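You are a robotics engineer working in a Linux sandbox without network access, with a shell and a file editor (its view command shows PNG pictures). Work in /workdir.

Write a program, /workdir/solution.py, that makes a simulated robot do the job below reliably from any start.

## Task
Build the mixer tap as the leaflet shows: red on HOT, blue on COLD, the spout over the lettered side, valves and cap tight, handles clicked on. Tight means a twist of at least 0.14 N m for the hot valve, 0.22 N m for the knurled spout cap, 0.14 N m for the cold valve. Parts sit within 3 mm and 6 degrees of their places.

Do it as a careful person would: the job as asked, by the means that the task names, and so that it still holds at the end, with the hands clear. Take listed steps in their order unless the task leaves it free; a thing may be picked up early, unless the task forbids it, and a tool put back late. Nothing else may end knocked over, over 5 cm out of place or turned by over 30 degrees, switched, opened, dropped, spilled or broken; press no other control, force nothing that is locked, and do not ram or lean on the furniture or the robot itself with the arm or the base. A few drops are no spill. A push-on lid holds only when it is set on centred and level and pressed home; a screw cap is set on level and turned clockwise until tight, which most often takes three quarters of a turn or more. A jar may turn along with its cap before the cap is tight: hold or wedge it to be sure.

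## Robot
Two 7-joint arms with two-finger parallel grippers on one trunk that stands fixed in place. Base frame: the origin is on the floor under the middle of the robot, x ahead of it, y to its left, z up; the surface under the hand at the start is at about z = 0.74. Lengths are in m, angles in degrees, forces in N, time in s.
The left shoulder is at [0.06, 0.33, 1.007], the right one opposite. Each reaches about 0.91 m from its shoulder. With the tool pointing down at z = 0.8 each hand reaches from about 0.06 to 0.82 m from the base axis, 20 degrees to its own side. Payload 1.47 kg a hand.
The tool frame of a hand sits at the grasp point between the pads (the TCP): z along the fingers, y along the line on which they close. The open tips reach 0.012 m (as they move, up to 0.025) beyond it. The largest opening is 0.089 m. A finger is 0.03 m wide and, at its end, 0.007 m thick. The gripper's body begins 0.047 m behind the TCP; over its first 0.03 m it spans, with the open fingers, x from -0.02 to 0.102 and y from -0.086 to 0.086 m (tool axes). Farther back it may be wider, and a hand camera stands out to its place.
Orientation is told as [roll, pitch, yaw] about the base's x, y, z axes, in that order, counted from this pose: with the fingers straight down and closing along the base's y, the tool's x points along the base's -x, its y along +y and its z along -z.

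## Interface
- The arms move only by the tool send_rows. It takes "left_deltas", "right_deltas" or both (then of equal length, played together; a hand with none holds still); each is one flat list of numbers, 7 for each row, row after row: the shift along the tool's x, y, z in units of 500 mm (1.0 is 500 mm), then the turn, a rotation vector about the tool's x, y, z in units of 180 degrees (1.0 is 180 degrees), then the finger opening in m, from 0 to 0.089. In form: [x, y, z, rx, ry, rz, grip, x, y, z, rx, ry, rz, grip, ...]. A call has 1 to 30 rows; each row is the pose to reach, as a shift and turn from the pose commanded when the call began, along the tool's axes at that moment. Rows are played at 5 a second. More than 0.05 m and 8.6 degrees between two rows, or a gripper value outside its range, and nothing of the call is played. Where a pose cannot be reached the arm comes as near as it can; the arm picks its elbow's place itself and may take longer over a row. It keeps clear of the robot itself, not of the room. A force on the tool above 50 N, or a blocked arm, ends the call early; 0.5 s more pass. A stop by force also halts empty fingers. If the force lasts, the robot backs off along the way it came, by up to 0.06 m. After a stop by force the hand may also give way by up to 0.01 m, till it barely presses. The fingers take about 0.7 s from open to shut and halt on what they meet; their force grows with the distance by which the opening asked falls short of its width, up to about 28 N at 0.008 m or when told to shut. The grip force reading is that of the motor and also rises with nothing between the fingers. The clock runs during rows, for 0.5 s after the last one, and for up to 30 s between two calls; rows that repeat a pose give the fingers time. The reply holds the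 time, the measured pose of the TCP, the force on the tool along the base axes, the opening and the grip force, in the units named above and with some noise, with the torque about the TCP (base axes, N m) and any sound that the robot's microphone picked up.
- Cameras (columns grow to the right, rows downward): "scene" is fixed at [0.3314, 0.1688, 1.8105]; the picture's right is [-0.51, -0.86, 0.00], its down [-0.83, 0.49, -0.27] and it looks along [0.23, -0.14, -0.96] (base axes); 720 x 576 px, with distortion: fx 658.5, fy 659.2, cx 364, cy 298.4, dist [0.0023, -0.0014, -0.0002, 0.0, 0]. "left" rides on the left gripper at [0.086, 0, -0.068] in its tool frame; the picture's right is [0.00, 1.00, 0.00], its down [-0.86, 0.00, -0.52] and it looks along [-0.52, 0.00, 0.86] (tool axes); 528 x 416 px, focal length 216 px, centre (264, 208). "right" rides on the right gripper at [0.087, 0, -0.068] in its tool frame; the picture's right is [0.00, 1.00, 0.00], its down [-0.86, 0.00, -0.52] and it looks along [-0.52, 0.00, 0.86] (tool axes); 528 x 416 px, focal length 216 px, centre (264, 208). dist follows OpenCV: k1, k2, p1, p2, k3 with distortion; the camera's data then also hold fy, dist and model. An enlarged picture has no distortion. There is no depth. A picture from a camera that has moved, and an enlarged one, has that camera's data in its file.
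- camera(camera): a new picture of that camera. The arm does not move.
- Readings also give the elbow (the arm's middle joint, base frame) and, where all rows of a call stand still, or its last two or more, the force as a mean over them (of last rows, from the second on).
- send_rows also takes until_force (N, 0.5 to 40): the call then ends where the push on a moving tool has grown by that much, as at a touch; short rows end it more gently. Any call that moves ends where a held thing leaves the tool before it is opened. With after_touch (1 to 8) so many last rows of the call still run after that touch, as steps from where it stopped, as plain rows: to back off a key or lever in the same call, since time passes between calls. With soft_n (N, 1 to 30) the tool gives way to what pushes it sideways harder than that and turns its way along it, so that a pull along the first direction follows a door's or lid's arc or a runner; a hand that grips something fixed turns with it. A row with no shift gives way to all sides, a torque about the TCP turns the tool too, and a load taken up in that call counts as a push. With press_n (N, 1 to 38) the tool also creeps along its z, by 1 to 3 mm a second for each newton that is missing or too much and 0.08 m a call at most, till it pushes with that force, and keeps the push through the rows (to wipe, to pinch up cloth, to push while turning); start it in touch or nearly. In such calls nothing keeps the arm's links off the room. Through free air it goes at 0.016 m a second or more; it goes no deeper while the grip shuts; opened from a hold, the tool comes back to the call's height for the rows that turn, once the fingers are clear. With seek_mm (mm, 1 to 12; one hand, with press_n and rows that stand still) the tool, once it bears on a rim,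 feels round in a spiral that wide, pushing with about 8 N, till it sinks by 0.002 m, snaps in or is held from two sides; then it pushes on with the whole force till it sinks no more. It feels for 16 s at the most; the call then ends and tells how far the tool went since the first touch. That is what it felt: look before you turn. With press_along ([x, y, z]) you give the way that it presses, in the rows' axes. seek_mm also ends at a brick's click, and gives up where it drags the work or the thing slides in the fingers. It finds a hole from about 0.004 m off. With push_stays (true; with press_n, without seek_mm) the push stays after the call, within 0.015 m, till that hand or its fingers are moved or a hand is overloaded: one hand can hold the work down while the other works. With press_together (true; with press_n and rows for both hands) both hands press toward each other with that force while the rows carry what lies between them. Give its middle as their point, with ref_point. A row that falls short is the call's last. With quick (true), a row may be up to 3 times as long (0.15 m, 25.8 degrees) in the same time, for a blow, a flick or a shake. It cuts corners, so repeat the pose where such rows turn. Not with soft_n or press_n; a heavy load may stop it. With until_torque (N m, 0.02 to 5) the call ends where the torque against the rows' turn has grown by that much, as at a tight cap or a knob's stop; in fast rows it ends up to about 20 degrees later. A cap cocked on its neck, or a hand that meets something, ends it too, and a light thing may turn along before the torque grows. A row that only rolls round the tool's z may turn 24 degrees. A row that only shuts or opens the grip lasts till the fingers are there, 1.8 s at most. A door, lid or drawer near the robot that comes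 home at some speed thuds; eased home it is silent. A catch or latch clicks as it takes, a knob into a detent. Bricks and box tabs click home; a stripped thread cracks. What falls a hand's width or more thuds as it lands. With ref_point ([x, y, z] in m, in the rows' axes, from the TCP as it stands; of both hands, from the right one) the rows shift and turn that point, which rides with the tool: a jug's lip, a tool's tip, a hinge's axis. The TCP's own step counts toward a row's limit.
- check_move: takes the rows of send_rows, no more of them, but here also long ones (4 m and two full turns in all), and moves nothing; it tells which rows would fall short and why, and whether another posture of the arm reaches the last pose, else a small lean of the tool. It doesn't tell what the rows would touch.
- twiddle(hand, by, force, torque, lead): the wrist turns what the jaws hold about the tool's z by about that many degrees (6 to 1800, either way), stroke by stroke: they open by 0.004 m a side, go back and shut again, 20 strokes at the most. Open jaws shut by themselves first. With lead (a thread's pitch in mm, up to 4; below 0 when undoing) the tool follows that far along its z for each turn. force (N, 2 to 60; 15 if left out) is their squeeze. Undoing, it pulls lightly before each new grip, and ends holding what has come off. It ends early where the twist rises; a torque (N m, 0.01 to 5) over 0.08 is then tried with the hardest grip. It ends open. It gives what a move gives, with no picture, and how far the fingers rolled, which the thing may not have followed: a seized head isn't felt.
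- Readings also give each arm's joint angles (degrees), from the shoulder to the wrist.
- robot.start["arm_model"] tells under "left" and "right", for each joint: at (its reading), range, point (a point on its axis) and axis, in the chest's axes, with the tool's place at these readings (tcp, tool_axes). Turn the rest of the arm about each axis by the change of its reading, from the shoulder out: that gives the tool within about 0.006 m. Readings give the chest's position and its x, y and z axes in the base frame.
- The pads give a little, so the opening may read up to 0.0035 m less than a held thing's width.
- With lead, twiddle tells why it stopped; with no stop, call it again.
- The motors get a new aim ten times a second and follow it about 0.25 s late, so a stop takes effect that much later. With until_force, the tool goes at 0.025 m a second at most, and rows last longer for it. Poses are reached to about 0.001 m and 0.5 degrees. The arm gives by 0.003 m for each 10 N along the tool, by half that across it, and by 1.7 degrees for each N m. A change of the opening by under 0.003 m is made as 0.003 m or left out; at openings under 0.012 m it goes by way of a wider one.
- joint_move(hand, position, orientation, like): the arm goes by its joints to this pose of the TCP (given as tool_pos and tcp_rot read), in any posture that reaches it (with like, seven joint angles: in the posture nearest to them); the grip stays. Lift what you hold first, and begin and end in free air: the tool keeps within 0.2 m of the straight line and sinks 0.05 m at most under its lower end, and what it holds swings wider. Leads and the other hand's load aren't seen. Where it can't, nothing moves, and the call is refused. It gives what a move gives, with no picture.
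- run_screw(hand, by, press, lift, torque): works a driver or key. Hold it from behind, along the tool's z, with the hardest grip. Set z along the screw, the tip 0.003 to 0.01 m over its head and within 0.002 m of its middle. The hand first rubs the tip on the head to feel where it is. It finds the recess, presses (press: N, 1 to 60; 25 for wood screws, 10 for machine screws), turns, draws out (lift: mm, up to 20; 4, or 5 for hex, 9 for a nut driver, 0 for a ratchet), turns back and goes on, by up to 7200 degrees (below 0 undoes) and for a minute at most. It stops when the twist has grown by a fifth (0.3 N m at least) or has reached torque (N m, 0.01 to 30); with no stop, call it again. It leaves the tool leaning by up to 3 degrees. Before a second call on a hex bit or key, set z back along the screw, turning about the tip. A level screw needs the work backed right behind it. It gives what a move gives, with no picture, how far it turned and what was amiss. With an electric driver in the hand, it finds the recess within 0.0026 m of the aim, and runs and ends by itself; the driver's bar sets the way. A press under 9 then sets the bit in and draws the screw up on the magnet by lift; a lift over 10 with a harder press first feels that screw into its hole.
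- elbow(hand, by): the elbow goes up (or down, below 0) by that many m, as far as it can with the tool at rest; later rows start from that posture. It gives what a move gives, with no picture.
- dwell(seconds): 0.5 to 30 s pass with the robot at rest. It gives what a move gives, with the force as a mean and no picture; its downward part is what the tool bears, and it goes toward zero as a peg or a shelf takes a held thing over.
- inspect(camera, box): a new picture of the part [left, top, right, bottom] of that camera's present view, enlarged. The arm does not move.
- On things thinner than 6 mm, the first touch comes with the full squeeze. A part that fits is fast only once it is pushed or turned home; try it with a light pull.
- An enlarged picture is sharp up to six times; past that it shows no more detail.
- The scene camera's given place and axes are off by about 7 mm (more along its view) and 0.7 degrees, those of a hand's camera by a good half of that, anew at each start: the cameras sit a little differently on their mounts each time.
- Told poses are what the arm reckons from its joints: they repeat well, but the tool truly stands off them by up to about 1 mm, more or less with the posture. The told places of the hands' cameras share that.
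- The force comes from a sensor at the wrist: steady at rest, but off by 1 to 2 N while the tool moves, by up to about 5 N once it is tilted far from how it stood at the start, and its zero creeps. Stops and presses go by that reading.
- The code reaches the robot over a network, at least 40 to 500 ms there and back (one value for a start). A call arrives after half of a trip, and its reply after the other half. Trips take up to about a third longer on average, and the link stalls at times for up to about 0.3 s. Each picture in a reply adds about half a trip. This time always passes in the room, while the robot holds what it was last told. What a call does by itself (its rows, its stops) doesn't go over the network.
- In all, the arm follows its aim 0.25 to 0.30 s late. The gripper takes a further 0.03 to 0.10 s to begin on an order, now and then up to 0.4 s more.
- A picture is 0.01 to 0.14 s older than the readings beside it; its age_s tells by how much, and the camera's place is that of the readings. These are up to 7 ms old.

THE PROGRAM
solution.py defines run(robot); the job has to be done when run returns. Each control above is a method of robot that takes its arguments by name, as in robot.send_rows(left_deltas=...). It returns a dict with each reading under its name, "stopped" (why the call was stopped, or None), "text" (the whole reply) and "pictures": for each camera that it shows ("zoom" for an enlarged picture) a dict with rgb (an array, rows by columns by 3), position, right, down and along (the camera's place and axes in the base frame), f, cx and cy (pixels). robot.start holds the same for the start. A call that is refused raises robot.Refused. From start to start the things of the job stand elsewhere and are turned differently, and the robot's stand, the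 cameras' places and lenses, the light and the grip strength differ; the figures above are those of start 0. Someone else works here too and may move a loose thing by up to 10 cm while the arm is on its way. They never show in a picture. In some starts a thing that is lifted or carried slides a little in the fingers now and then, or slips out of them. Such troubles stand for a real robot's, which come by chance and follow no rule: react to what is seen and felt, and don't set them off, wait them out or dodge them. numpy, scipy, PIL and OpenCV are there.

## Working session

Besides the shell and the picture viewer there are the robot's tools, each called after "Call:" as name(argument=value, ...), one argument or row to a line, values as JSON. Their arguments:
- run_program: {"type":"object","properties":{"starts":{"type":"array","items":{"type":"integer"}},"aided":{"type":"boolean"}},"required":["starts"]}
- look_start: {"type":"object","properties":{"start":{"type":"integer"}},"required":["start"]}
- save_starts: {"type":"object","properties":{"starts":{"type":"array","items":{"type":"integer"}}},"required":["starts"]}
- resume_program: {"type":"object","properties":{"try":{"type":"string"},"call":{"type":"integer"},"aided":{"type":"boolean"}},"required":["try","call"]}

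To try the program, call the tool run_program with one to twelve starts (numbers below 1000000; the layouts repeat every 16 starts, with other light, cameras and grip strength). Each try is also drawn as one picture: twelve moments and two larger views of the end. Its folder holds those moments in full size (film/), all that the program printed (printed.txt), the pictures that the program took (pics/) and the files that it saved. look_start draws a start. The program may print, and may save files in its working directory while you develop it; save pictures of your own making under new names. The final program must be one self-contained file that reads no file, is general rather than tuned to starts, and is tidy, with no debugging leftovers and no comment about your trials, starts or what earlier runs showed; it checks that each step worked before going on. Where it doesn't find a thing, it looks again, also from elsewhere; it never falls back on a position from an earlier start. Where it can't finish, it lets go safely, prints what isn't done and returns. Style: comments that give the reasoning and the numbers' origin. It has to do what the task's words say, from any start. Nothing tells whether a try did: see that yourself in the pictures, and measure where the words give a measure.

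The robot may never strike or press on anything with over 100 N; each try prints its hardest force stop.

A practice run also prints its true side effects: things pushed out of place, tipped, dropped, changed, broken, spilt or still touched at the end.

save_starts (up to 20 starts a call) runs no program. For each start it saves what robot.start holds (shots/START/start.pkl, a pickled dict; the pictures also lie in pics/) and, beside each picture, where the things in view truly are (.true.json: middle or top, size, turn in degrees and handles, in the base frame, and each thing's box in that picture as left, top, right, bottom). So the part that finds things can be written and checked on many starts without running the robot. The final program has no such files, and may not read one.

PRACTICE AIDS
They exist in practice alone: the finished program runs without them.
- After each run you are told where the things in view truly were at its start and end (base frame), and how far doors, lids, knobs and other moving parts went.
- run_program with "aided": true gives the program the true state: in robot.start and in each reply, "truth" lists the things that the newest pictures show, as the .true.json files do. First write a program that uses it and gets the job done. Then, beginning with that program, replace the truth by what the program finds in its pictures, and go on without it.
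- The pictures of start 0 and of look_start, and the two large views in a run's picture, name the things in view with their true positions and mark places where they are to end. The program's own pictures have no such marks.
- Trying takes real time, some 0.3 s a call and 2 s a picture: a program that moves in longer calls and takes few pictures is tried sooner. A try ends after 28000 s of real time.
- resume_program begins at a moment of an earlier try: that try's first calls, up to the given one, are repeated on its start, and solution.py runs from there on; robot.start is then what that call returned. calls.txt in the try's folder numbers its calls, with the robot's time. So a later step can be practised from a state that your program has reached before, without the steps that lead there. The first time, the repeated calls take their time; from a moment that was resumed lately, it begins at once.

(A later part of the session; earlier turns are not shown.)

```bash
cd /workdir; cat dev/src/a_geometry.py dev/src/b_models.py
```

```text
"""Build the mixer tap as its leaflet shows.

Every thing on the table has a small measured model: edges for the cameras and
solids for clearance.  The hand cameras are calibrated on the deck, each part is
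found by fitting its edges, and it is looked at again before it is gripped, in
the fingers, and after it is let go.  Lengths are in mm and angles in degrees;
metres appear only in the calls to the robot.  Poses are 4 x 4 matrices.
"""
import itertools

import cv2
import numpy as np
from scipy.spatial.transform import Rotation

TABLE = 740.0       # height of the table top, from the robot's description
UP = np.array([0.0, 0.0, 1.0])
HERE = np.zeros((1, 3))


class Trouble(Exception):
    """A step went wrong in a way that a fresh look and a new attempt may mend."""


# ------------------------------------------------------------------ geometry

def shift(x=0.0, y=0.0, z=0.0):
    pose = np.eye(4)
    pose[:3, 3] = x, y, z
    return pose


def turn(x=0.0, y=0.0, z=0.0):
    """The turn given by a rotation vector in degrees."""
    pose = np.eye(4)
    pose[:3, :3] = cv2.Rodrigues(np.radians([x, y, z], dtype=float))[0]
    return pose


def turn_of(pose):
    return Rotation.from_matrix(pose[:3, :3]).as_rotvec(degrees=True)


def inverse(pose):
    return shift(*(-pose[:3, 3] @ pose[:3, :3])) @ axes_of(pose).T


def axes_of(pose):
    axes = np.eye(4)
    axes[:3, :3] = pose[:3, :3]
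    return axes


def apply(pose, points):
    return np.asarray(points, float) @ pose[:3, :3].T + pose[:3, 3]


def length(vectors):
    return np.sqrt(np.einsum('...i,...i', vectors, vectors))


def unit(vectors):
    vectors = np.asarray(vectors, float)
    return vectors / np.maximum(length(vectors), 1e-9)[..., None]


def bearing(vector):
    return np.degrees(np.arctan2(vector[1], vector[0]))


def between(a, b):
    return np.degrees(np.arccos(np.clip(unit(a) @ unit(b), -1, 1)))


def wrapped(angle, period=360.0):
    return (angle + period / 2) % period - period / 2


def swing(a, b):
    """The shortest turn that takes direction a to direction b."""
    return turn(*(unit(np.cross(a, b)) * between(a, b)))


def grid(*ranges):
    return np.stack(np.meshgrid(*ranges, indexing='ij'), -1).reshape(-1, len(ranges))


def steps(half, step):
    count = int(round(half / step))
    return np.arange(-count, count + 1) * float(step)


class Shape:
    """Edges that a camera can see and solids that take up room, in a thing's own frame."""

    def __init__(self):
        self.points, self.tangents = np.zeros((0, 3)), np.zeros((0, 3))
        self.rods, self.balls, self.solids = [], [], []
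        self.skin = np.zeros((0, 3))        # points on the solids, for clearance tests

    def _edge(self, points, tangents):
        self.points = np.vstack([self.points, points])
        self.tangents = np.vstack([self.tangents, np.broadcast_to(tangents, points.shape)])

    def _solid(self, distance, skin):
        self.solids.append(distance)
        self.skin = np.vstack([self.skin, skin])
        self.middle = (self.skin.min(0) + self.skin.max(0)) / 2
        self.radius = length(self.skin - self.middle).max()

    @staticmethod
    def _spokes(count):
        angle = np.arange(count) * 2 * np.pi / count
        return np.c_[np.cos(angle), np.sin(angle), np.zeros(count)]

    def circles(self, *radius_height, at=(0, 0)):
        for radius, z in radius_height:
            spokes = self._spokes(int(16 + 1.3 * radius))
            self._edge(spokes * radius + [*at, z], np.cross(UP, spokes))
        return self

    def line(self, a, b, count):
        # The ends are left out, because corners are rounded.
        a, b = np.array(a, float), np.array(b, float)
        self._edge(np.linspace(a, b, count + 2)[1:-1], unit(b - a))
        return self

    def polygon(self, corners, count):
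        for a, b in zip(corners, np.roll(corners, 1, axis=0)):
            self.line(a, b, count)
        return self

    def rod(self, a, b, radius, count=7):
        """A round bar, of which the camera sees two outlines that depend on where it stands."""
        self.rods.append((np.linspace(a, b, count + 2)[1:-1], unit(np.subtract(b, a)), radius))
        return self

    def tube(self, inner, outer, low, high, at=(0, 0)):
        def distance(p):
            r = np.hypot(p[..., 0] - at[0], p[..., 1] - at[1])
            radial = np.maximum(r - outer, inner - r) if inner else r - outer
            axial = np.maximum(p[..., 2] - high, low - p[..., 2])
            return (np.hypot(np.maximum(radial, 0), np.maximum(axial, 0))
                    + np.minimum(np.maximum(radial, axial), 0))
        levels = np.linspace(low, high, int((high - low) / 12) + 2)
        self._solid(distance, np.vstack([self._spokes(18) * outer + [*at, z] for z in levels]))
        return self

    def box(self, low, high, pose=np.eye(4), pitch=12):
        low, high = np.minimum(low, high), np.maximum(low, high)
        back = inverse(pose)

        def distance(p):
            out = np.abs(apply(back, p) - (low + high) / 2) - (high - low) / 2
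            return length(np.maximum(out, 0)) + np.minimum(out.max(-1), 0)
        lattice = grid(*[np.linspace(a, b, int((b - a) / pitch) + 2) for a, b in zip(low, high)])
        self._solid(distance, apply(pose, lattice[((lattice == low) | (lattice == high)).any(1)]))
        return self

    def capsule(self, a, b, radius):
        a, b = np.array(a, float), np.array(b, float)

        def distance(p):
            along = np.clip((p - a) @ (b - a) / max((b - a) @ (b - a), 1e-9), 0, 1)
            return length(p - a - along[..., None] * (b - a)) - radius
        core = np.linspace(a, b, int(length(b - a) / 12) + 1 + bool((a != b).any()))
        rays = unit([r for r in grid(*[(-1, 0, 1)] * 3) if 0 < np.abs(r).sum() < 3])
        self._solid(distance, (core[:, None] + rays * radius).reshape(-1, 3))
        return self

    def add(self, other, pose):
        """Take in another shape that sits at a pose on this one."""
        back = inverse(pose)
        self._edge(apply(pose, other.points), other.tangents @ pose[:3, :3].T)
        self.rods += [(apply(pose, core), pose[:3, :3] @ axis, r) for core, axis, r in other.rods]
        self.balls += [(apply(pose, centre), r) for centre, r in other.balls]
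        self._solid(lambda p: other.distance(apply(back, p)), apply(pose, other.skin))
        return self

    def distance(self, points):
        return np.min([solid(points) for solid in self.solids], axis=0)

    def outline(self, eye):
        """Edge points and their tangents as seen from `eye`, hidden ones included."""
        points, tangents = [self.points], [self.tangents]
        for core, axis, radius in self.rods:
            out = eye - core[0] - axis * ((eye - core[0]) @ axis)
            ratio = min(radius / max(length(out), 1e-6), 1.0)
            for side in (-1, 1):
                across = side * np.cross(axis, unit(out)) * np.sqrt(1 - ratio ** 2)
                points.append(core + radius * (unit(out) * ratio + across))
                tangents.append(np.tile(axis, (len(core), 1)))
        for centre, radius in self.balls:
            spokes = apply(swing(UP, eye - centre), self._spokes(14))
            points.append(centre + spokes * radius)
            tangents.append(np.cross(unit(eye - centre), spokes))
        return np.vstack(points), np.vstack(tangents)


class Body:
    """A shape at a pose in the robot's base frame."""

    def __init__(self, shape, pose, name='', colour=None):
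        self.shape, self.pose, self.name, self.colour = shape, pose, name, colour

    @property
    def middle(self):
        return apply(self.pose, self.shape.middle)

    @property
    def hub(self):
        """The point of its axis that is half way up."""
        return apply(self.pose, self.shape.middle * UP)

    @property
    def tilt(self):
        return between(self.pose[:3, 2], UP)

    def at(self, pose):
        return Body(self.shape, pose, self.name, self.colour)

    def skin(self):
        return apply(self.pose, self.shape.skin)

    def distance(self, points, cap=30.0):
        """Signed distance of the points from this body, counted up to `cap`."""
        local = apply(inverse(self.pose), points)
        near = ((local > self.shape.skin.min(0) - cap)
                & (local < self.shape.skin.max(0) + cap)).all(-1)
        result = np.full(near.shape, cap)
        if near.any():
            result[near] = np.minimum(self.shape.distance(local[near]), cap)
        return result


def gap(body, others):
    """The least distance from a body to the table and to the other bodies."""
    skin = body.skin()
    least = skin[:, 2].min() - TABLE
    for other in others:
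        if length(other.middle - body.middle) < other.shape.radius + body.shape.radius + 30:
            least = min(least, other.distance(skin).min())
    return least


# -------------------------------------------------------------------- models
# All sizes were measured on enlarged pictures of the parts.  A part's origin is the
# middle of its foot and its z is its axis; the deck's x runs from HOT to COLD and
# its lettered side is towards -y.

FITTING = {'red': (-88.0, 15.0), 'blue': (88.0, 15.0), 'post': (0.0, 15.0)}
LABEL = {'red': np.array([-88.0, -38.0, 33.7]), 'blue': np.array([88.0, -38.0, 33.7])}
FLOORS = {'tray': (150, 140, 4), 'deck': (125, 60, 33)}     # half length, half width, height


def rectangle(middle, half_x, half_y):
    return np.array([[-1, -1, 0], [1, -1, 0], [1, 1, 0], [-1, 1, 0]]) * [half_x, half_y, 0] + middle


def deck_shape():
    shape = Shape().box((-125, -60, 0), FLOORS['deck'], pitch=20)
    for colour in LABEL:
        at = FITTING[colour]
        shape.polygon(rectangle(LABEL[colour], 22.2, 11.05), 14)
        shape.circles((14, 58), (12, 58), (10.75, 56.7), (15.5, 56.5), (15.5, 33), at=at)
        shape.rod((*at, 33), (*at, 56), 15.5)
        shape.tube(10.75, 15.5, 30, 56.5, at).tube(12, 14, 50, 58, at)
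    at = FITTING['post']
    shape.circles((6.5, 108), (8, 95), (11, 92.7), (11, 41), (20, 41), (22, 39), at=at)
    shape.rod((*at, 41), (*at, 92), 11, 12).rod((*at, 95), (*at, 106), 8, 4)
    return shape.tube(0, 21, 33, 41, at).tube(0, 11, 41, 93, at).tube(0, 7.7, 93, 107, at)


def valve_shape():
    shape = Shape().circles((8.8, 0), (3, 56))
    shape.rod((0, 0, 2), (0, 0, 16), 10.1).rod((0, 0, 34), (0, 0, 55), 4, 9)
    corners = np.array([apply(turn(z=60 * k), (0, 15.0, 0)) for k in range(6)])
    shape.polygon(corners + 16 * UP, 6).polygon(corners + 33 * UP, 6)
    for corner in corners:
        shape.line(corner + 16 * UP, corner + 33 * UP, 8)
    for k in range(3):      # three crossed slabs make the hexagon, 26 across its flats
        shape.box((-13, -7.5, 16), (13, 7.5, 33.5), turn(z=60 * k))
    return shape.tube(0, 9.7, 0.5, 16).tube(0, 4, 33, 55.5)


def handle_shape():
    shape = Shape().circles((9, 28), (10.9, 0)).rod((0, 0, 0), (0, 0, 16), 10.9, 5)
    for k in range(4):
        root, neck, ball = (apply(turn(z=90 * k), (r, 0, 18.2)) for r in (10.5, 17.5, 22.6))
        shape.rod(root, neck, 4.2, 3).capsule(root, neck, 4.2).capsule(ball, ball, 5.85)
        shape.balls.append((ball, 5.85))
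    return shape.tube(0, 10.9, 0, 26).tube(0, 9, 26, 28)


def spout_shape():
    """The neck runs along +x."""
    shape = Shape().circles((19, 45), (13, 45), (11.5, 43.5), (19, 0))
    shape.rod((0, 0, 0), (0, 0, 45), 19, 10).tube(11.5, 19, 0, 44.5)
    neck = [(x, 0, z) for x, z in ((24, 24), (36, 24), (72, 58), (110, 58), (116, 50), (116, 38))]
    for a, b in zip(neck, neck[1:]):
        shape.capsule(a, b, 8.9)
        if length(np.subtract(a, b)) > 11:
            shape.rod(a, b, 8.9, int(length(np.subtract(a, b)) / 4))
    shape.circles((10.4, 21.5), (10.4, 35.6), at=(116, 0)).tube(0, 10.4, 21.5, 35.6, (116, 0))
    return shape.rod((116, 0, 21), (116, 0, 36), 10.4, 4)


def tray_shape():
    shape = Shape().box((-150, -140, 0), FLOORS['tray'], pitch=100)
    for side in (-1, 1):
        shape.box((side * 150, -140, 0), (side * 145, 140, 14), pitch=100)
        shape.box((-150, side * 140, 0), (150, side * 135, 14), pitch=100)
    return shape.polygon(rectangle((0, 0, 14), 149, 139), 24)


def leaflet_shape():
    """An A3 card on a stand that leans back along +x from its lower edge."""
    lean = shift(z=6) @ turn(y=30)
    shape = Shape().box((0, -210, -6), (4, 210, 297), lean, pitch=100)
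    corners = [(0, -210, 0), (0, 210, 0), (0, 210, 297), (0, -210, 297)]
    return shape.polygon(apply(lean, corners), 30)


SHAPES = {
    'deck': deck_shape(), 'valve': valve_shape(), 'handle': handle_shape(),
    'spout': spout_shape(), 'tray': tray_shape(), 'leaflet': leaflet_shape(),
    'base ring': Shape().circles((23, 12), (16.2, 12), (26, 9), (26, 0), (16.2, 1.5))
                        .tube(16.2, 26, 0, 9).tube(16.2, 23, 9, 12),
    'glide ring': Shape().circles((19, 9), (11.6, 8), (19, 0), (11.6, 1)).tube(11.6, 19, 0, 9),
    'shroud': Shape().circles((5.1, 36), (19, 34.2), (20.5, 0)).rod((0, 0, 0), (0, 0, 30), 20.5, 9)
                     .tube(17, 20.5, 0, 31).tube(5.1, 19, 31, 34.2).tube(5.1, 8, 34, 36),
    'cap': Shape().circles((19, 16.8), (19, 0)).rod((0, 0, 1), (0, 0, 16), 19, 6)
                  .tube(0, 18.8, 0, 16.8).tube(0, 12, 16, 20.5).tube(0, 4, 20, 23),
    'collar': Shape().circles((15, 9.8), (10.9, 8.8), (15, 0)).tube(10.9, 15, 0, 9.8),
    'peg': Shape().tube(0, 9, 0, 21),
}


def tip_reach(width):
    """How far the finger tips stand beyond the tool point.  The fingers swing on links of
    55 mm, which gives the 12 mm (open) to 25 mm of the robot's description."""
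    return np.sqrt(55 ** 2 - (width / 2 - 9) ** 2) - 30


def hand_shape(width, camera):
    """The gripper at an opening, with its camera (a pose in the tool's frame) and the wrist."""
    shape, half, tip = Shape(), width / 2, tip_reach(width)
    for side in (-1, 1):
        shape.box((-15, side * half, tip - 46), (15, side * (half + 7), tip), pitch=4)
        shape.box((-9, side * (half + 7), tip - 46), (9, side * (half + 14), tip - 7), pitch=7)
        shape.box((-14, side * half, tip - 62), (14, side * (half + 20), tip - 40), pitch=9)
        shape.box((-8, side * half, -90), (8, side * (half + 42), tip - 58))
    shape.box((-22, -52, -85), (22, 52, -47), pitch=9)
    shape.box((-38, -55, -160), (38, 55, -85), pitch=20)
    shape.box((-60, -18, -128), (-30, 18, -76))
    shape.box((-17, -17, -26), (17, 17, 12), camera, pitch=9)
    return shape.tube(0, 48, -300, -160)
```

```bash
cd /workdir; cat dev/src/d_arm.py dev/src/e_plan.py
```

```text
# ---------------------------------------------------------------------- arms

DOWN = np.diag([-1.0, 1.0, -1.0, 1.0])      # the tool's axes at roll, pitch and yaw 0
OPEN = 89.0
SHUT = 0.0
GIVE = np.array([0.15, 0.15, 0.3])          # mm for each N, with the tool upright


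def tool_pose(position, yaw, lean=(0.0, 0.0)):
    """The tool at a yaw, then leant by a level rotation vector."""
    return shift(*position) @ turn(*lean) @ turn(z=yaw) @ DOWN


def yaw_and_lean(pose):
    lean = swing(-UP, pose[:3, 2])
    return bearing(-(lean.T @ pose)[:3, 0]), turn_of(lean)[:2]


class Arm:
    def __init__(self, robot, side):
        self.robot, self.side = robot, side
        self.sign = 1 if side == 'left' else -1
        model, chest = robot.start['arm_model'][side], robot.start['chest position']
        self.shoulder = (np.array(model['point'][1]) + chest) * 1000
        self.reply = robot.start
        self.grip = OPEN
        self.picture = robot.start['pictures'][side]
        self.mount = inverse(self.pose) @ camera_pose(self.picture)
        self.correction, self.calibrated = np.eye(4), False
        self.shapes = {}
        self.first = View(self.picture, self)
        self.heard = ''

    def read(self, name):
        return np.array(self.reply[f'{self.side}_{name}'])

    @property
    def pose(self):
        pose = shift(*(self.read('tool_pos') * 1000))
        pose[:3, :3] = Rotation.from_euler('xyz', self.read('tcp_rot'), degrees=True).as_matrix()
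        return pose @ DOWN

    @property
    def width(self):
        return float(self.read('gripper_width')) * 1000

    def shape(self, width):
        width = int(round(width))
        if width not in self.shapes:
            self.shapes[width] = hand_shape(width, self.mount)
        return self.shapes[width]

    def posture(self, pose):
        """With the elbow up: the reach to spare (mm), the wrist's bend, and the last joint's
        angle from the middle of its range.  From the arm's model: upper arm 298, forearm 351,
        then 76 across and 247 along the tool."""
        axis = pose[:3, 2]
        out = pose[:3, 3] - 247 * axis - self.shoulder
        out = out - 76 * unit(out - axis * (out @ axis))
        span = length(out)
        dip = np.arccos(np.clip((351 ** 2 + span ** 2 - 298 ** 2) / (2 * 351 * span), -1, 1))
        dip += np.radians(13)       # the forearm is cranked by 77 mm in 343
        under = unit(unit(out) * unit(out)[2] - UP)
        forearm = unit(out) * np.cos(dip) + under * np.sin(dip)
        return 649 - span, between(forearm, axis), bearing(forearm @ pose[:3, :3])

    def ease(self, pose):
        """How comfortably the arm takes this pose: below 0 it can't, 1 is as good as any."""
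        spare, bend, roll = self.posture(pose)
        return min((spare - 3) / 40, (bend - 22) / 20, (160 - abs(roll)) / 35, 1.0)

    def send(self, poses, grips=None, **options):
        """Play rows through these poses, 30 to a call; returns why it stopped, if it did.
        Rows are reckoned from the measured pose, which makes up for the arm's lag."""
        grips = grips or [self.grip] * len(poses)
        for first in range(0, len(poses), 30):
            back, rows = inverse(self.pose), []
            for pose, self.grip in zip(poses[first:first + 30], grips[first:]):
                step = back @ pose
                rows += [*(step[:3, 3] / 500), *(turn_of(step) / 180), self.grip / 1000]
            self.reply = self.robot.send_rows(
                **{f'{self.side}_deltas': [float(value) for value in rows]}, **options)
            self.heard += str(self.reply.get('heard') or '')
            if self.reply['stopped']:
                return self.reply['stopped']
        return None

    def way(self, start, goal, stride=35.0):
        """Poses along the straight way to the goal.  The yaw goes the way round on which the
        camera never points at the shoulder, for there the last joint meets its end."""
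        ends = []
        for pose in (start, goal):
            yaw, lean = yaw_and_lean(pose)
            nominal = bearing(pose[:3, 3] - self.shoulder) + 180 * self.sign + self.posture(pose)[2]
            ends.append(np.r_[pose[:3, 3], nominal + wrapped(yaw - nominal), lean])
        change = ends[1] - ends[0]
        # Rows may differ by 50 mm and 8.6 degrees; the first also makes up a tracking error.
        count = int(max(length(change[:3]) / stride, length(change[3:]) / 7.5)) + 1
        return [tool_pose(v[:3], v[3], v[4:]) for v in np.linspace(*ends, count + 1)[1:]]

    def error(self, goal):
        step = inverse(self.pose) @ goal
        return length(step[:3, 3]), length(turn_of(step))

    def through(self, goals, stride):
        poses = [self.pose]
        for goal in goals:
            if length((goal - poses[-1])[:3]).max() > 0.002:
                poses += self.way(poses[-1], goal, stride)
        return poses[1:] + poses[-1:]

    def move(self, *goals, stride=40.0):
        """Go through the goals in straight lines."""
        for ahead in (goals, goals[-1:]):
            stopped = self.send(self.through(ahead, stride))
            miss, twist = self.error(goals[-1])
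            if stopped or miss > 40 or twist > 10:
                break
            if miss < 6 and twist < 3:
                return
        raise Trouble(f'the {self.side} arm {stopped or "fell short"}')

    def feel(self, *goals, force=5.0):
        """Go slowly through the goals till something pushes back; returns the mm still to go."""
        self.send(self.through(goals, 4.5), until_force=force)
        return self.error(goals[-1])[0]

    def ease_off(self, rest):
        """Take the load off the tool, which gives 0.3 mm for each N along it and half that across.
        `rest` is what the force read in free air."""
        self.send([shift(*((self.read('wrist_force') - rest) * GIVE)) @ self.pose] * 3)

    def push(self, most, rest):
        """Push down in steps of some 6 N till something snaps in or `most` N are reached.  Left
        to itself the arm would push sideways too, so each step yields to that."""
        self.heard = ''
        for _ in range(20):
            load = self.read('wrist_force') - rest
            if 'snap' in self.heard or load[2] > most - 1:
                break
            change = np.r_[load[:2], -min(most - load[2], 6.5)]
            if self.send([shift(*(change * GIVE)) @ self.pose] * 3):
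                break
        self.ease_off(rest)

    def set_grip(self, width):
        self.grip = float(np.clip(width, SHUT, OPEN))
        self.send([self.pose] * 2)

    @property
    def twisted(self):
        """Rows let the elbow wander.  With it up, the third joint is near 0; far from there
        the first three joints soon meet their ends."""
        return abs(self.read('joint angles')[2]) > 70

    def untwist(self, goal):
        """Go by the joints to an upright pose in free air, with the elbow up."""
        azimuth = bearing(goal[:3, 3] - self.shoulder)
        like = [-self.sign * azimuth, 10, 0, 100, 0, 80, self.sign * self.posture(goal)[2]]
        angles = Rotation.from_matrix((goal @ DOWN)[:3, :3]).as_euler('xyz', degrees=True)
        self.reply = self.robot.joint_move(hand=self.side, position=(goal[:3, 3] / 1000).tolist(),
                                           orientation=angles.tolist(), like=[float(a) for a in like])

    def aim(self, point, yaw, distance, slant=None):
        """The tool pose from which the camera looks straight at a point, `slant` degrees off
        the vertical; left out, the tool stays upright."""
        pose = tool_pose((0, 0, 0), yaw)
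        if slant is not None:
            pose = pose @ turn(y=between(self.mount[:3, 2], UP) - slant)
        return shift(*(point - apply(pose @ self.mount, distance * UP))) @ pose

    def view(self, points=None):
        """A picture enlarged to hold the points; the sharpest it gets is 6 times."""
        size = np.array(self.picture['rgb'].shape[1::-1], float)
        low, high = np.zeros(2), size
        if points is not None:
            local = apply(inverse(self.pose @ self.mount @ self.correction), points)
            pixels = local[:, :2] / np.maximum(local[:, 2:], 1) * self.picture['f']
            pixels = np.clip(pixels + (self.picture['cx'], self.picture['cy']), 0, size)
            box = size * np.clip((np.ptp(pixels, axis=0) / size).max(), 1 / 6, 1)
            low = np.clip((pixels.min(0) + pixels.max(0) - box) / 2, 0, size - box)
            high = low + box
        reply = self.robot.inspect(camera=self.side, box=[int(round(v)) for v in (*low, *high)])
        return View(reply['pictures']['zoom'], self)


# ------------------------------------------------------------------ planning

# Where the pads take a part: its width there, and from where to where along its axis.
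WAIST = {'base ring': (52, 0, 9), 'glide ring': (38, 0, 9), 'shroud': (41, 8, 30),
         'cap': (38, 1, 17), 'spout': (18, 15, 33), 'handle': (57, 14, 22), 'valve': (26, 17, 33)}
# The turn about its axis after which a part looks the same; the others are round.
PERIOD = {'valve': 60, 'handle': 90, 'spout': 360}
# Held by its barrel the spout swings nose down, so the pads take the bend of its neck, where it
# balances.  This is the tool's pose there; the camera is on the barrel's side.
NECK = shift(36, 0, 36) @ DOWN


class Hold:
    """A way to grip a part: the tool's pose in the part's frame, and the width between the pads."""

    def __init__(self, pose, width, spare=7.0):
        self.pose, self.width, self.spare = pose, width, spare

    @property
    def opening(self):
        return self.width + 2 * self.spare


def space_at(points, others, cap=30.0):
    """The distance of each point from the table and from the bodies."""
    return np.min([points[..., 2] - TABLE, *(body.distance(points, cap) for body in others)], axis=0)


def hold_for(part, axes, width, span, spare, lowest, others):
    """The hold with these tool axes that has most of the span between the pads.  The finger
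    tips keep 2 mm off all that is near, and stay above the height `lowest` on the part."""
    across, deep = grid(steps(12, 2), np.arange(-3.5, 24)).T        # the span's middle on the pad
    origins = np.mean(span) * UP - np.c_[across, 0 * deep, tip_reach(width) - deep] @ axes[:3, :3].T
    sides = np.array([0, spare, spare + 7]) + width / 2
    tips = grid(steps(15, 7.5), np.r_[sides, -sides], [tip_reach(width)]) @ axes[:3, :3].T
    along = np.linspace(-0.5, 0.5, 17)[:, None] * np.ptp(span)
    # Seen along the closing line, the span is a stroke that crosses the pad.
    inside = (np.abs(across + along * axes[2, 0]) < 14.5) & (deep - along * axes[2, 2] > 1)
    worth = inside.mean(0) - 0.012 * np.abs(across) - 0.004 * np.abs(deep - 9)
    usable = (worth > 0.3) & (origins[:, 2] + tips[:, 2].min() > lowest)
    origins, worth = origins[usable], worth[usable]
    points = apply(part.pose, origins[:, None] + tips)
    worth += 0.06 * np.minimum(space_at(points + 4 * UP, others, 6.0).min(1), 5.0)
    worth[space_at(points, others, 6.0).min(1) < 1.7] = 0
    if worth.any():
        return Hold(shift(*origins[worth.argmax()]) @ axes, width, spare)
    return None


def holds(part, lean, spare, stood, others):
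    """Holds with the pads beside the part's axis and the tool leant about the line on which
    they close.  `stood` says that the part is to be set down on its foot."""
    width, *span = WAIST[part.name]
    if part.name == 'spout':
        return [Hold(NECK, width, spare)]
    lowest = 1.7 if stood else -np.inf
    others = [body for body in others if body.distance(part.middle[None], 90.0) < 90]
    if part.tilt < 30:
        frames = [turn(z=spin) for spin in np.arange(0, 360, PERIOD.get(part.name, 15))]
        if part.name == 'valve':
            lowest = 16.0       # its thread sinks 13 mm into the seat
    else:
        up = part.pose[2, :3]
        side = unit(np.cross(UP, up))
        frames = [np.eye(4), np.eye(4)]
        for frame, y in zip(frames, (side, -side)):
            frame[:3, :3] = np.c_[np.cross(y, up), y, up]
        if part.name == 'valve':
            width = 30
    found = (hold_for(part, frame @ turn(y=lean) @ DOWN, width, span, spare, lowest, others)
             for frame in frames)
    return [hold for hold in found if hold]


def room(arm, tool, widths, others):
    """How well the hand fits at a pose: 0 is no more than just, 1 is ample.  The finger tips
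    are meant to come near the floor, so the wider margin is asked of a hand raised by 6 mm."""
    ease = arm.ease(tool), arm.ease(shift(z=35) @ tool) + 0.05
    if min(ease) < 0:
        return min(ease)
    low = min(gap(Body(arm.shape(width), tool), others) for width in widths)
    if low < 0.8:
        return (low - 0.8) / 10
    raised = gap(Body(arm.shape(max(widths)), shift(z=6) @ tool), others)
    return min(*ease, (low - 0.8) / 0.8, (raised - 0.8) / 6.5, 1.0)


def route(arm, goal, others, held=None):
    """The lowest way up, across and down to the goal on which the hand and its load stay
    clear; failing that, one by way of the free air in front of the shoulder."""
    start, hand = arm.pose, arm.shape(max(arm.width, arm.grip))

    def clearance(pose):
        least = gap(Body(hand, pose), others)
        return min(least, gap(held.at(pose @ inverse(start) @ held.pose), others)) if held else least

    ends = [(end, clearance(end)) for end in (start, goal)]

    def clear(pose):
        # 22 mm allows for a part that slips; less will do only near the ends of the way.
        wanted = min(22, *(room - 2 + 0.3 * length(pose[:3, 3] - end[:3, 3]) for end, room in ends))
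        return clearance(pose) > wanted

    for detour, rise in itertools.product((False, True), (0, 15, 30, 50, 75, 100, 130, 170, 220)):
        level = min(start[2, 3], goal[2, 3]) + rise
        corners = [shift(z=max(level - pose[2, 3], 0)) @ pose for pose in (start, goal)]
        if detour:
            middle = (corners[0][:3, 3] + corners[1][:3, 3]) / 2
            out = unit((middle - arm.shoulder) * (1, 1, 0))
            middle[:2] = (arm.shoulder + 450 * out)[:2]
            corners.insert(1, tool_pose(middle, bearing(out) + 180))
        poses = [p for a, b in zip(corners, corners[1:]) for p in arm.way(a, b, 15)]
        least = min(0.05, arm.ease(start), arm.ease(goal)) - 0.05
        if all(arm.ease(pose) > least for pose in poses) and all(map(clear, poses[::-1])):
            return corners + [goal]
    raise Trouble(f'no free way for the {arm.side} arm')
```

```bash
cd /workdir; cat dev/src/c_vision.py dev/src/f_bench.py
```

```text
# -------------------------------------------------------------------- vision

# Priors of a fit, as standard deviations of shifts (mm) and turns (degrees) in x, y, z.
STANDING = (20, 20, 0.02, 0.02, 0.02, 20)       # rests flat on a known surface
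LEANING = (20, 20, 2, 6, 6, 20)                 # rests on it in some other way


class View:
    """A hand camera's picture.  Its pose includes the arm's present camera calibration."""

    def __init__(self, picture, arm):
        self.arm, self.rgb = arm, picture['rgb']
        self.focal = float(picture['f'])
        self.centre = np.array([picture['cx'], picture['cy']]) - 0.5    # pixel 0 spans 0 to 1
        self.told = camera_pose(picture)
        self.hand = Body(arm.shape(arm.width), arm.pose)
        self.maps = {}

    @property
    def pose(self):
        return self.told @ self.arm.correction

    def project(self, points):
        """Pixel positions of points, and the size of a pixel there."""
        local = apply(inverse(self.pose), points)
        depth = np.maximum(local[..., 2], 1.0)
        return local[..., :2] * (self.focal / depth)[..., None] + self.centre, depth / self.focal

    def ground(self, pixels, height):
        """Where the rays through these pixels meet a level plane."""
        pixels = np.asarray(pixels, float)
        rays = np.concatenate([(pixels - self.centre) / self.focal,
                               np.ones_like(pixels[..., :1])], -1) @ self.pose[:3, :3].T
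        eye = self.pose[:3, 3]
        return eye + rays * ((height - eye[2]) / np.minimum(rays[..., 2], -1e-3))[..., None]

    def inside(self, pixels, margin=3):
        return ((pixels > margin) & (pixels < np.array(self.rgb.shape[1::-1]) - 1 - margin)).all(-1)

    def tone(self):
        # The square root evens out the contrast of edges in light and in shade.
        if 'tone' not in self.maps:
            self.maps['tone'] = np.sqrt(self.rgb.astype(np.float32))
        return self.maps['tone']

    def directions(self, blur):
        """Edge directions as (cos, sin) of twice the angle: length 1 at a clear edge, 0 on
        plain ground.  `blur` (pixels) is how far off an edge still counts."""
        blur = 2 ** (round(2 * np.log2(max(blur, 0.7))) / 2)
        if blur not in self.maps:
            smooth = cv2.GaussianBlur(self.tone(), (0, 0), max(0.6, 0.6 * blur))
            gx, gy = (cv2.Sobel(smooth, cv2.CV_32F, *order) / 8 for order in ((1, 0), (0, 1)))
            xx, yy, xy = (cv2.GaussianBlur((a * b).sum(2), (0, 0), 0.6 * blur)
                          for a, b in ((gx, gx), (gy, gy), (gx, gy)))
            # Grain and the wood's figure set the floor under which a gradient is no edge.
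            total = xx + yy + 5 * np.median(xx + yy) + (0.1 / max(1.0, 0.6 * blur)) ** 2
            self.maps[blur] = np.dstack([(xx - yy) / total, 2 * xy / total])
        return self.maps[blur]

    def mask(self, colour):
        """1 where the picture has that colour.  The bounds keep out wood, brass and teal."""
        if colour not in self.maps:
            r, g, b = np.moveaxis(cv2.GaussianBlur(self.rgb, (0, 0), 0.8).astype(np.float32), 2, 0)
            if colour == 'red':
                found = (r > 1.6 * g + 12) & (r - g > 4 * (g - b))
            else:
                found = (b > 1.25 * r + 12) & (b - g > 0.3 * (b - r))
            self.maps[colour] = found.astype(np.float32)
        return self.maps[colour]

    def unhidden(self, points, bodies, near=0.0):
        """Which points have a free line of sight, tested in steps along it from `near` on."""
        eye = self.pose[:3, 3]
        along = np.r_[1:6, 6:20:2, 20:130:5]
        rays = points[:, None] + unit(eye - points)[:, None] * along[along > near][:, None]
        free = np.ones(len(points), bool)
        for body in bodies:
            free &= (body.distance(rays, cap=1.0) > -0.25).all(1)
        return free

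    def past_hand(self, points):
        """Which points the gripper leaves in view, with 1 mm to spare."""
        if 'hand' not in self.maps:
            eye = self.pose[:3, 3]
            cells = grid(np.arange(0, self.rgb.shape[0], 4), np.arange(0, self.rgb.shape[1], 4))
            rays = unit(np.c_[(cells[:, ::-1] - self.centre) / self.focal, np.ones(len(cells))])
            rays = rays @ self.pose[:3, :3].T
            depth = np.full(len(cells), 45.0)       # start beyond the camera's own housing
            going = np.ones(len(cells), bool)
            for _ in range(24):                     # each ray strides by its distance to the hand
                room = self.hand.distance(eye + rays[going] * depth[going, None]) - 1
                depth[going] += np.maximum(room, 0)
                going[going] = (room > 0.2) & (depth[going] < 170)
            depth[depth >= 170] = 1e4
            self.maps['hand'] = depth.reshape(-(-self.rgb.shape[0] // 4), -1).astype(np.float32)
        pixels = self.project(points)[0]
        reach = look_up(self.maps['hand'], pixels / 4, cv2.INTER_NEAREST, cv2.BORDER_REPLICATE)
        return reach > length(points - self.pose[:3, 3]) - 3

    def edges(self, body, others=()):
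        """The body's edge points that this view should show, with their tangents."""
        points, tangents = body.shape.outline(apply(inverse(body.pose), self.pose[:3, 3]))
        points, tangents = apply(body.pose, points), tangents @ body.pose[:3, :3].T
        shown = self.unhidden(points, [body, *others])
        return points[shown], tangents[shown]

    def normals(self, points, tangents):
        along = unit(self.project(points + 0.2 * tangents)[0] - self.project(points)[0])
        return np.stack([-along[..., 1], along[..., 0]], -1)

    def shows(self, points):
        return self.inside(self.project(points)[0]) & self.past_hand(points)


def camera_pose(picture):
    pose = shift(*(np.array(picture['position']) * 1000))
    axes = np.array([picture['right'], picture['down'], picture['along']]).T
    pose[:3, :3] = Rotation.from_matrix(axes).as_matrix()
    return pose


def look_up(image, pixels, how=cv2.INTER_LINEAR, border=cv2.BORDER_CONSTANT):
    flat = pixels.reshape(-1, 2).astype(np.float32)
    padded = np.resize(flat, (len(flat) // 1024 + 1, 1024, 2))     # remap wants a picture
    values = cv2.remap(image, padded, None, how, borderMode=border)
    return values.reshape(-1, *image.shape[2:])[:len(flat)].reshape(pixels.shape[:-1] + image.shape[2:])


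def support(body, views, offsets, tolerance, others=()):
    """For each offset of the body, how well the pictures bear out its edges: about 0.7 to 0.9
    where it is, under 0.4 elsewhere.  A few edge points in view are not enough."""
    total, count, expected = np.zeros(len(offsets)), np.zeros(len(offsets)), 1.0
    for view in views:
        points, tangents = view.edges(body, others)
        if not len(points):
            continue
        expected = max(expected, len(points))
        normal = view.normals(points, tangents)
        wanted = np.c_[normal[:, 0] ** 2 - normal[:, 1] ** 2, 2 * normal[:, 0] * normal[:, 1]]
        directions = view.directions(tolerance / view.project(body.middle)[1])
        moved = points + offsets[:, None]
        shown = view.shows(moved)
        found = (look_up(directions, view.project(moved)[0]) * wanted).sum(-1)
        total += (found * shown).sum(1)
        count += shown.sum(1)
    return total / np.maximum(count, min(0.6 * expected, 60))


def tint(body, views, others=()):
    """The share of a coloured part's coloured surface that shows its colour."""
    skin = body.shape.skin
    if body.name == 'valve':
        skin = skin[np.hypot(skin[:, 0], skin[:, 1]) > 12]
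    points = apply(body.pose, body.shape.middle + 0.8 * (skin - body.shape.middle))
    values = []
    for view in views:
        shown = view.shows(points) & view.unhidden(points, others)
        values.extend(look_up(view.mask(body.colour), view.project(points[shown])[0]))
    return np.mean(values) if values else 0.0


def match_edges(view, points, tangents, reach):
    """For each point the best edge within `reach` mm across its tangent: how far off it lies
    (mm), how that changes as the point moves, how far it is to be trusted, and a pixel's size."""
    pixels, size = view.project(points)
    normal = view.normals(points, tangents)
    span = max(reach / np.median(size), 2.0)
    offsets = steps(span + 1, 0.5)
    if 'fine' not in view.maps:
        view.maps['fine'] = cv2.GaussianBlur(view.tone(), (0, 0), 1.0)
    profile = look_up(view.maps['fine'], pixels[:, None] + normal[:, None] * offsets[:, None],
                      cv2.INTER_CUBIC, cv2.BORDER_REPLICATE)
    slope = length(profile[:, 2:] - profile[:, :-2])
    before, here, after = slope[:, :-2], slope[:, 1:-1], slope[:, 2:]
    worth = here * (here > before) * (here >= after) * np.exp(-1.5 * (offsets[2:-2] / span) ** 2)
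    best = np.arange(len(points)), worth.argmax(1)
    bend = np.minimum(before[best] - 2 * here[best] + after[best], -1e-6)
    off = offsets[2:-2][best[1]] + np.clip(0.25 * (before[best] - after[best]) / bend, -0.5, 0.5)
    across = np.c_[normal, -(normal * (pixels - view.centre)).sum(1) / view.focal]
    trust = np.minimum(here[best] / 0.6, 1) * (worth[best] > 0.12)
    return off * size, across @ view.pose[:3, :3].T, trust, size


def merit(body, views, others=()):
    """How well a fitted body matches the pictures: 0.55 to 0.85 if it is the right one, 0.3 on
    other things.  Half is for edges that run the right way, half for their lying just there."""
    close = [np.zeros(1)]
    for view in views:
        points, tangents = view.edges(body, others)
        shown = view.shows(points)
        if shown.sum() >= 6:
            off, _, trust, size = match_edges(view, points[shown], tangents[shown], 1.5)
            close.append(trust * np.exp(-(off / (0.3 + 0.5 * size)) ** 2))
    close = np.concatenate(close)
    return (support(body, views, HERE, 0.9, others)[0] + close.sum() / max(len(close), 40)) / 2


def fit(body, views, reaches, prior, others=(), frame=np.eye(4), calibrate=None):
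    """Move the body onto the edges in the views, by robust least squares over shrinking
    `reaches`.  `prior` is along the axes of `frame`.  With `calibrate`, the mounting of that
    arm's camera is solved for too."""
    body = body.at(body.pose)
    # The cameras sit off by some 4 mm (more along their view) and 0.4 degrees.
    spread = np.r_[prior, (5, 5, 9, 0.5, 0.5, 0.5) if calibrate else [1e-6] * 6]
    moved = np.zeros(12)
    for reach in reaches:
        pivot = shift(*body.middle) @ axes_of(frame)
        rows, offs, weights = [np.zeros((0, 12))], [[]], [[]]
        for view in views:
            points, tangents = view.edges(body, others)
            shown = view.shows(points)
            if shown.sum() < 6:
                continue
            off, across, trust, size = match_edges(view, points[shown], tangents[shown], reach)
            columns = []
            for base, sign in ((pivot, 1), (view.pose, -1)):
                local, push = apply(inverse(base), points[shown]), sign * across @ base[:3, :3]
                columns += [push, np.radians(np.cross(local, push))]
            rows.append(np.hstack(columns))
            offs.append(off)
            # Neighbouring points share their errors, so each counts for less than its 0.3 pixels.
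            weights.append(trust / np.maximum(1.4 * size, 0.2) ** 2)
        rows, offs, weights = np.vstack(rows), np.concatenate(offs), np.concatenate(weights)
        step = np.zeros(12)
        for scale in (reach, reach / 2, reach / 4, reach / 4):
            robust = weights / (1 + ((rows @ step - offs) / scale) ** 2)
            step = np.linalg.solve(rows.T @ (rows * robust[:, None]) + np.diag(spread ** -2.0),
                                   rows.T @ (robust * offs) - moved / spread ** 2)
        moved += step
        body.pose = pivot @ shift(*step[:3]) @ turn(*step[3:6]) @ inverse(pivot) @ body.pose
        if calibrate:
            calibrate.correction = calibrate.correction @ shift(*step[6:9]) @ turn(*step[9:])
    return body


# ------------------------------------------------------------- finding things

SURE = 0.42     # a merit from which a fit is believed
# The tilts at which a part comes to rest: first as it is laid out, then as it may fall.
LAID = {'valve': (90, 77), 'spout': (0, 11.3)}
FALLEN = {'valve': (0, 103), 'spout': (90,), 'handle': (47, 90, 125, 180), 'base ring': (180,),
          'glide ring': (180,), 'shroud': (90, 168), 'cap': (90, 162)}


def surround(body, margin=8.0):
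    """The corners of a box round the body."""
    skin = body.shape.skin
    return apply(body.pose, grid(*zip(skin.min(0) - margin, skin.max(0) + margin)))


def square(half, step):
    return grid(steps(half, step), steps(half, step), [0])


def search(bodies, views, offsets, tolerance, others=()):
    """The best of these bodies at the best of these offsets."""
    scores = np.array([support(body, views, offsets, tolerance, others) for body in bodies])
    which, where = np.unravel_index(scores.argmax(), scores.shape)
    return bodies[which].at(shift(*offsets[where]) @ bodies[which].pose)


def spun(body):
    """The body in the turns about its axis that the cameras can tell apart."""
    period = PERIOD.get(body.name, 0) if body.name != 'spout' else 0
    return [body.at(body.pose @ turn(z=spin)) for spin in np.arange(0, max(period, 1), 10)]


def resting(name, colour, place, tilt):
    """A part in all the ways in which it can rest at a tilt, with its hub over a place."""
    shape = SHAPES[name]
    upright = tilt in (0, 180)
    yaws = np.arange(0, PERIOD.get(name, 1) if upright else 360, 15)
    spins = {'valve': (30,), 'handle': (45,), 'spout': (90, -90)}.get(name, (0,))
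    if upright or (name == 'spout' and tilt < 45):
        spins = (0,)
    for yaw, spin in itertools.product(yaws, spins):
        pose = turn(z=yaw) @ turn(y=tilt) @ turn(z=spin) @ shift(z=-shape.middle[2])
        lowest = apply(pose, shape.skin)[:, 2].min()
        yield Body(shape, shift(*(place - lowest * UP)) @ pose, name, colour)


def blobs(view, colour, height):
    """Where the patches of a colour lie on a level plane, if they are 40 mm2 or more."""
    _, _, stats, middles = cv2.connectedComponentsWithStats(view.mask(colour).astype(np.uint8))
    places = view.ground(middles[1:], height)
    return places[stats[1:, cv2.CC_STAT_AREA] * view.project(places)[1] ** 2 > 40]


def showing(views, point, count=4):
    """The sharpest views of a point.  With pixels over 1.4 mm any pattern passes for a part."""
    views = [view for view in views
             if view.project(point)[1] < 1.4 and view.shows(point + square(15, 15)).all()]
    return sorted(views, key=lambda view: view.project(point)[1])[:count]


def clutter(views, places, others):
    """How much each place looks like a small thing: edges that run in all directions.  Bare
    wood and the straight rim of a tray give less than 0.1."""
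    total, count = np.zeros(len(places)), np.zeros(len(places))
    for view in views:
        shown = view.shows(places)
        shown[shown] = view.unhidden(places[shown], others)
        if shown.any():
            pixels, size = view.project(places[shown])
            edges, spread = view.directions(1.5 / np.median(size)), 13 / np.median(size)
            mixed = (cv2.GaussianBlur(length(edges), (0, 0), spread)
                     - length(cv2.GaussianBlur(edges, (0, 0), spread)))
            total[shown] += look_up(mixed, pixels) / size
            count[shown] += 1 / size
    return total / np.maximum(count, 1e-6)


def find_deck(views, shape):
    """The deck, from a red and a blue patch that lie as far apart as its two labels."""
    guesses = []
    for view in views:
        for red, blue in itertools.product(*(blobs(view, c, TABLE + LABEL[c][2]) for c in LABEL)):
            if abs(length(blue - red) - length(LABEL['blue'] - LABEL['red'])) < 12:
                pose = shift(*red) @ turn(z=bearing(blue - red)) @ shift(*-LABEL['red'])
                guess = Body(shape, pose, 'deck')
                guesses.append((support(guess, [view], HERE, 2.5)[0], guess))
    score, deck = max(guesses, key=lambda guess: guess[0], default=(0, None))
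    if score < 0.35:
        raise Trouble('the deck is not to be seen')
    return deck


def find_large(name, views, middle, half, yaws):
    """A tray or the leaflet, by its outline.  Other straight edges can mislead a coarse search,
    so its 20 best places are each searched finely."""
    turned = [Body(SHAPES[name], shift(*middle, TABLE) @ turn(z=yaw), name) for yaw in yaws]
    offsets, guesses = square(half, 14), []
    scores = np.array([support(body, views, offsets, 8) for body in turned])
    for _ in range(20):
        which, where = np.unravel_index(scores.argmax(), scores.shape)
        scores[:, length(offsets - offsets[where]) < 25] = -1
        pose = shift(*offsets[where]) @ turned[which].pose
        near = [turned[0].at(pose @ turn(z=yaw)) for yaw in steps(4, 2)]
        guesses.append(search(near, views, square(12, 4), 3))
    body = fit(max(guesses, key=lambda body: support(body, views, HERE, 2.5)[0]), views, (6, 4, 3), STANDING)
    if support(body, views, HERE, 2)[0] < 0.4:
        raise Trouble(f'the {name} is not to be seen')
    return body


def identify(name, colour, tilt, views, place, others):
    """A part at a tilt, fitted to whatever is within 20 mm of a place; and how well it fits."""
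    if colour and not any((length(blobs(view, colour, place[2] + 20) - place) < 45).any()
                          for view in views):
        return 0.0, None
    ways = list(resting(name, colour, place, tilt))
    body = search(ways, views, square(21, 3), 2.5, others)
    if len(ways) > 1:
        pivot = shift(*body.hub)
        ways = [body.at(pivot @ turn(z=yaw) @ inverse(pivot) @ body.pose) for yaw in steps(9, 3)]
        body = search(ways, views, square(3, 1.5), 1.8, others)
    body = fit(body, views, (3, 2, 1.5, 1.2), STANDING if tilt in (0, 180) else LEANING, others)
    if colour and tint(body, views, others) < 0.3:
        return 0.0, None
    # A colour is a further proof, and so is the spout's size: its edges don't match by chance.
    return merit(body, views, others) + 0.1 * bool(colour or name == 'spout'), body


# --------------------------------------------------------------------- bench

class Bench:
    """The two arms, and what is known to be on the table."""

    def __init__(self, robot):
        self.robot = robot
        self.left, self.right = Arm(robot, 'left'), Arm(robot, 'right')
        self.deck = None
        self.fixtures = []      # trays and the leaflet
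        self.holders = []       # the trays' collars and the peg under the spout
        self.loose = []         # parts that are not on the deck yet
        self.fitted = []        # parts on the deck, with poses in its frame

    def others(self, *but):
        return [body for body in (self.deck, *self.fixtures, *self.holders, *self.loose)
                if body and body not in but]

    def floor(self, points):
        """The height of the table, tray or deck under points."""
        heights = np.full(np.shape(points)[:-1], TABLE)
        for body in (*self.fixtures, self.deck):
            if body.name in FLOORS:
                *half, height = FLOORS[body.name]
                heights[(np.abs(apply(inverse(body.pose), points)[..., :2]) < half).all(-1)] += height
        return heights

    def site(self, fitting, height=0.0):
        return self.deck.pose @ shift(*FITTING[fitting], height)

    def mount(self, part):
        """From now on the part counts as a piece of the deck."""
        self.loose.remove(part)
        self.fitted.append(part.at(inverse(self.deck.pose) @ part.pose))
        self.deck.shape = deck_shape()
        for piece in self.fitted:
            self.deck.shape.add(piece.shape, piece.pose)

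    def park(self, arm):
        """High over its own side of the table, out of the other arm's way."""
        place = np.array([510.0, 520 * arm.sign, 1000])
        goal = tool_pose(place, bearing(place - arm.shoulder) + 180)
        if arm.error(goal)[0] > 10:
            self.rise(arm)
            arm.untwist(goal)

    def rise(self, arm):
        """Up and back into the free air, where a move by the joints may swing wide."""
        out = (arm.pose[:3, 3] - arm.shoulder) * (1, 1, 0)
        place = arm.shoulder * (1, 1, 0) + unit(out) * np.clip(length(out), 430, 520)
        place[2] = max(arm.pose[2, 3], 970)
        arm.move(*route(arm, tool_pose(place, yaw_and_lean(arm.pose)[0]), self.others()))

    def travel(self, arm, goal, held=None):
        """Take the hand to a pose, and with it the part that it holds."""
        self.park(self.right if arm is self.left else self.left)
        if arm.twisted and not held:
            self.rise(arm)
            arm.untwist(tool_pose(arm.pose[:3, 3], bearing(arm.pose[:3, 3] - arm.shoulder) + 180))
        carried = held and inverse(arm.pose) @ held.pose
        try:
            arm.move(*route(arm, goal, self.others(held), held))
        finally:
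            if held:
                held.pose = arm.pose @ carried

    def look_at(self, arm, point, yaw, distance, slant=None):
        """Take the camera to where it looks at a point, or as near as the arm goes with ease.
        At a yaw of 180 it looks back towards the shoulder, at 90 and 270 across."""
        pose = arm.aim(point, bearing(point - arm.shoulder) + yaw * arm.sign, distance, slant)
        inward = unit((arm.shoulder - pose[:3, 3]) * (1, 1, 0))
        for _ in range(60):
            if arm.posture(pose)[0] < 30:
                pose = shift(*(10 * inward)) @ pose
            elif gap(Body(arm.shape(OPEN), pose), self.others()) < 29:
                pose = shift(z=10) @ pose
            else:
                break
        arm.grip = OPEN
        self.travel(arm, pose)

    def look_at_deck(self, arm, yaw, distance):
        """One picture of the whole deck and one of each fitting."""
        self.look_at(arm, self.deck.middle, yaw, distance)
        return [arm.view(surround(self.deck))] + [
            arm.view(apply(self.site(fitting), grid((-30, 30), (-30, 30), (33, 115))))
            for fitting in FITTING]

    def calibrate(self, arm):
        """Seen from three sides, the deck tells where it is and how the camera sits."""
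        views = [view for yaw, distance in ((70, 300), (160, 235), (270, 270))
                 for view in self.look_at_deck(arm, yaw, distance)]
        deck = fit(self.deck, views[::4], (12, 8, 5, 3, 2, 1.5), STANDING, calibrate=arm)
        deck = fit(deck, views, (2, 1.5, 1, 0.7), STANDING, calibrate=arm)
        if merit(deck, views) < SURE:
            arm.correction = np.eye(4)
            raise Trouble(f'the {arm.side} camera does not make out the deck')
        arm.calibrated = True
        self.deck.pose = deck.pose

    def photograph(self, arm, y, yaws):
        """A patch of the table, 530 mm square, from two sides: a whole picture and four enlarged."""
        middle, views = np.array([570.0, y, TABLE]), []
        for yaw in yaws:
            self.look_at(arm, middle, yaw, 380, 25)
            views += [arm.view()] + [arm.view(middle + corner + grid((-145, 145), (-145, 145), [0]))
                                     for corner in grid((-120, 120), (-120, 120), [0])]
        return views

    def survey(self, wanted, yaws):
        """Look over the whole table and find the deck and the wanted parts afresh."""
        views = self.photograph(self.right, -210, yaws)
        views += self.photograph(self.left, 440, yaws) + self.photograph(self.left, 120, yaws)
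        wide = views[::5] + [self.left.first, self.right.first] * (not self.fixtures)
        deck = find_deck(views, self.deck.shape if self.deck else SHAPES['deck'])
        self.deck = fit(deck, showing(views, deck.middle) or wide, (6, 4, 3, 2), STANDING)
        self.fixtures = self.fixtures or [find_large('leaflet', wide, (850, 100), 250, steps(30, 5))]
        for arm in (self.right, self.left):
            if not arm.calibrated:
                self.calibrate(arm)
        self.fixtures[1:] = [find_large('tray', wide, (620, y), 200, np.arange(0, 180, 5))
                             for y in (420, -200)]
        self.find_parts(views, wanted)

    def find_parts(self, views, wanted):
        """Name what is at each cluttered place, the most cluttered first: as the parts are laid
        out, and then, if some are still in doubt, as they might lie after a fall."""
        places = grid(np.arange(290, 860, 8), np.arange(-470, 710, 8), [0.0])
        places[:, 2] = self.floor(places)
        screens = [self.deck, self.fixtures[0]]
        busy = clutter(views, places + 10 * UP, screens)
        busy[self.fixtures[0].distance(places, cap=60) < 50] = 0
        wanted, guesses = [*wanted, ('collar', None), ('collar', None)], []

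        def choose(level):
            missing, found = list(wanted), []
            for score, body in sorted(guesses, key=lambda guess: -guess[0]):
                if (score > level and (body.name, body.colour) in missing
                        and all(length(body.hub - other.hub) > 20 for other in found)
                        and gap(body, [self.deck, *found]) > -5):
                    missing.remove((body.name, body.colour))
                    found.append(body)
            return found, missing

        for fallen in (False, True):
            found, missing = choose(SURE + 0.1)
            kinds = {kind for kind in missing if not (fallen and kind[0] == 'collar')}
            left = busy * (fallen | (places[:, 2] < TABLE + 20))
            while kinds.intersection(missing):
                for body in found:
                    left[body.distance(places * (1, 1, 0) + body.middle * UP) < 14] = 0
                if left.max() < 0.25:
                    break
                place = places[left.argmax()]
                left[length(places - place) < 26] = 0
                near = showing(views, place + 10 * UP)
                for name, colour in kinds:
                    for tilt in LAID.get(name, (0,)) + FALLEN.get(name, ()) * fallen:
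                        guess = identify(name, colour, tilt, near, place, screens)
                        if guess[0] > 0.3 and self.floor(guess[1].hub) != place[2]:
                            under = np.r_[guess[1].hub[:2], self.floor(guess[1].hub)]
                            guess = identify(name, colour, tilt, near, under, screens)
                        guesses.append(guess)
                found, missing = choose(SURE + 0.1)
        found = choose(SURE)[0]
        self.loose = [body for body in found if body.name != 'collar']
        self.holders = [body for body in self.holders if body.name == 'peg']
        self.holders += [body for body in found if body.name == 'collar']
        for body in self.loose:
            if body.name == 'spout' and body.tilt < 5:
                self.holders.append(Body(SHAPES['peg'], body.pose @ shift(x=116), 'peg'))
```

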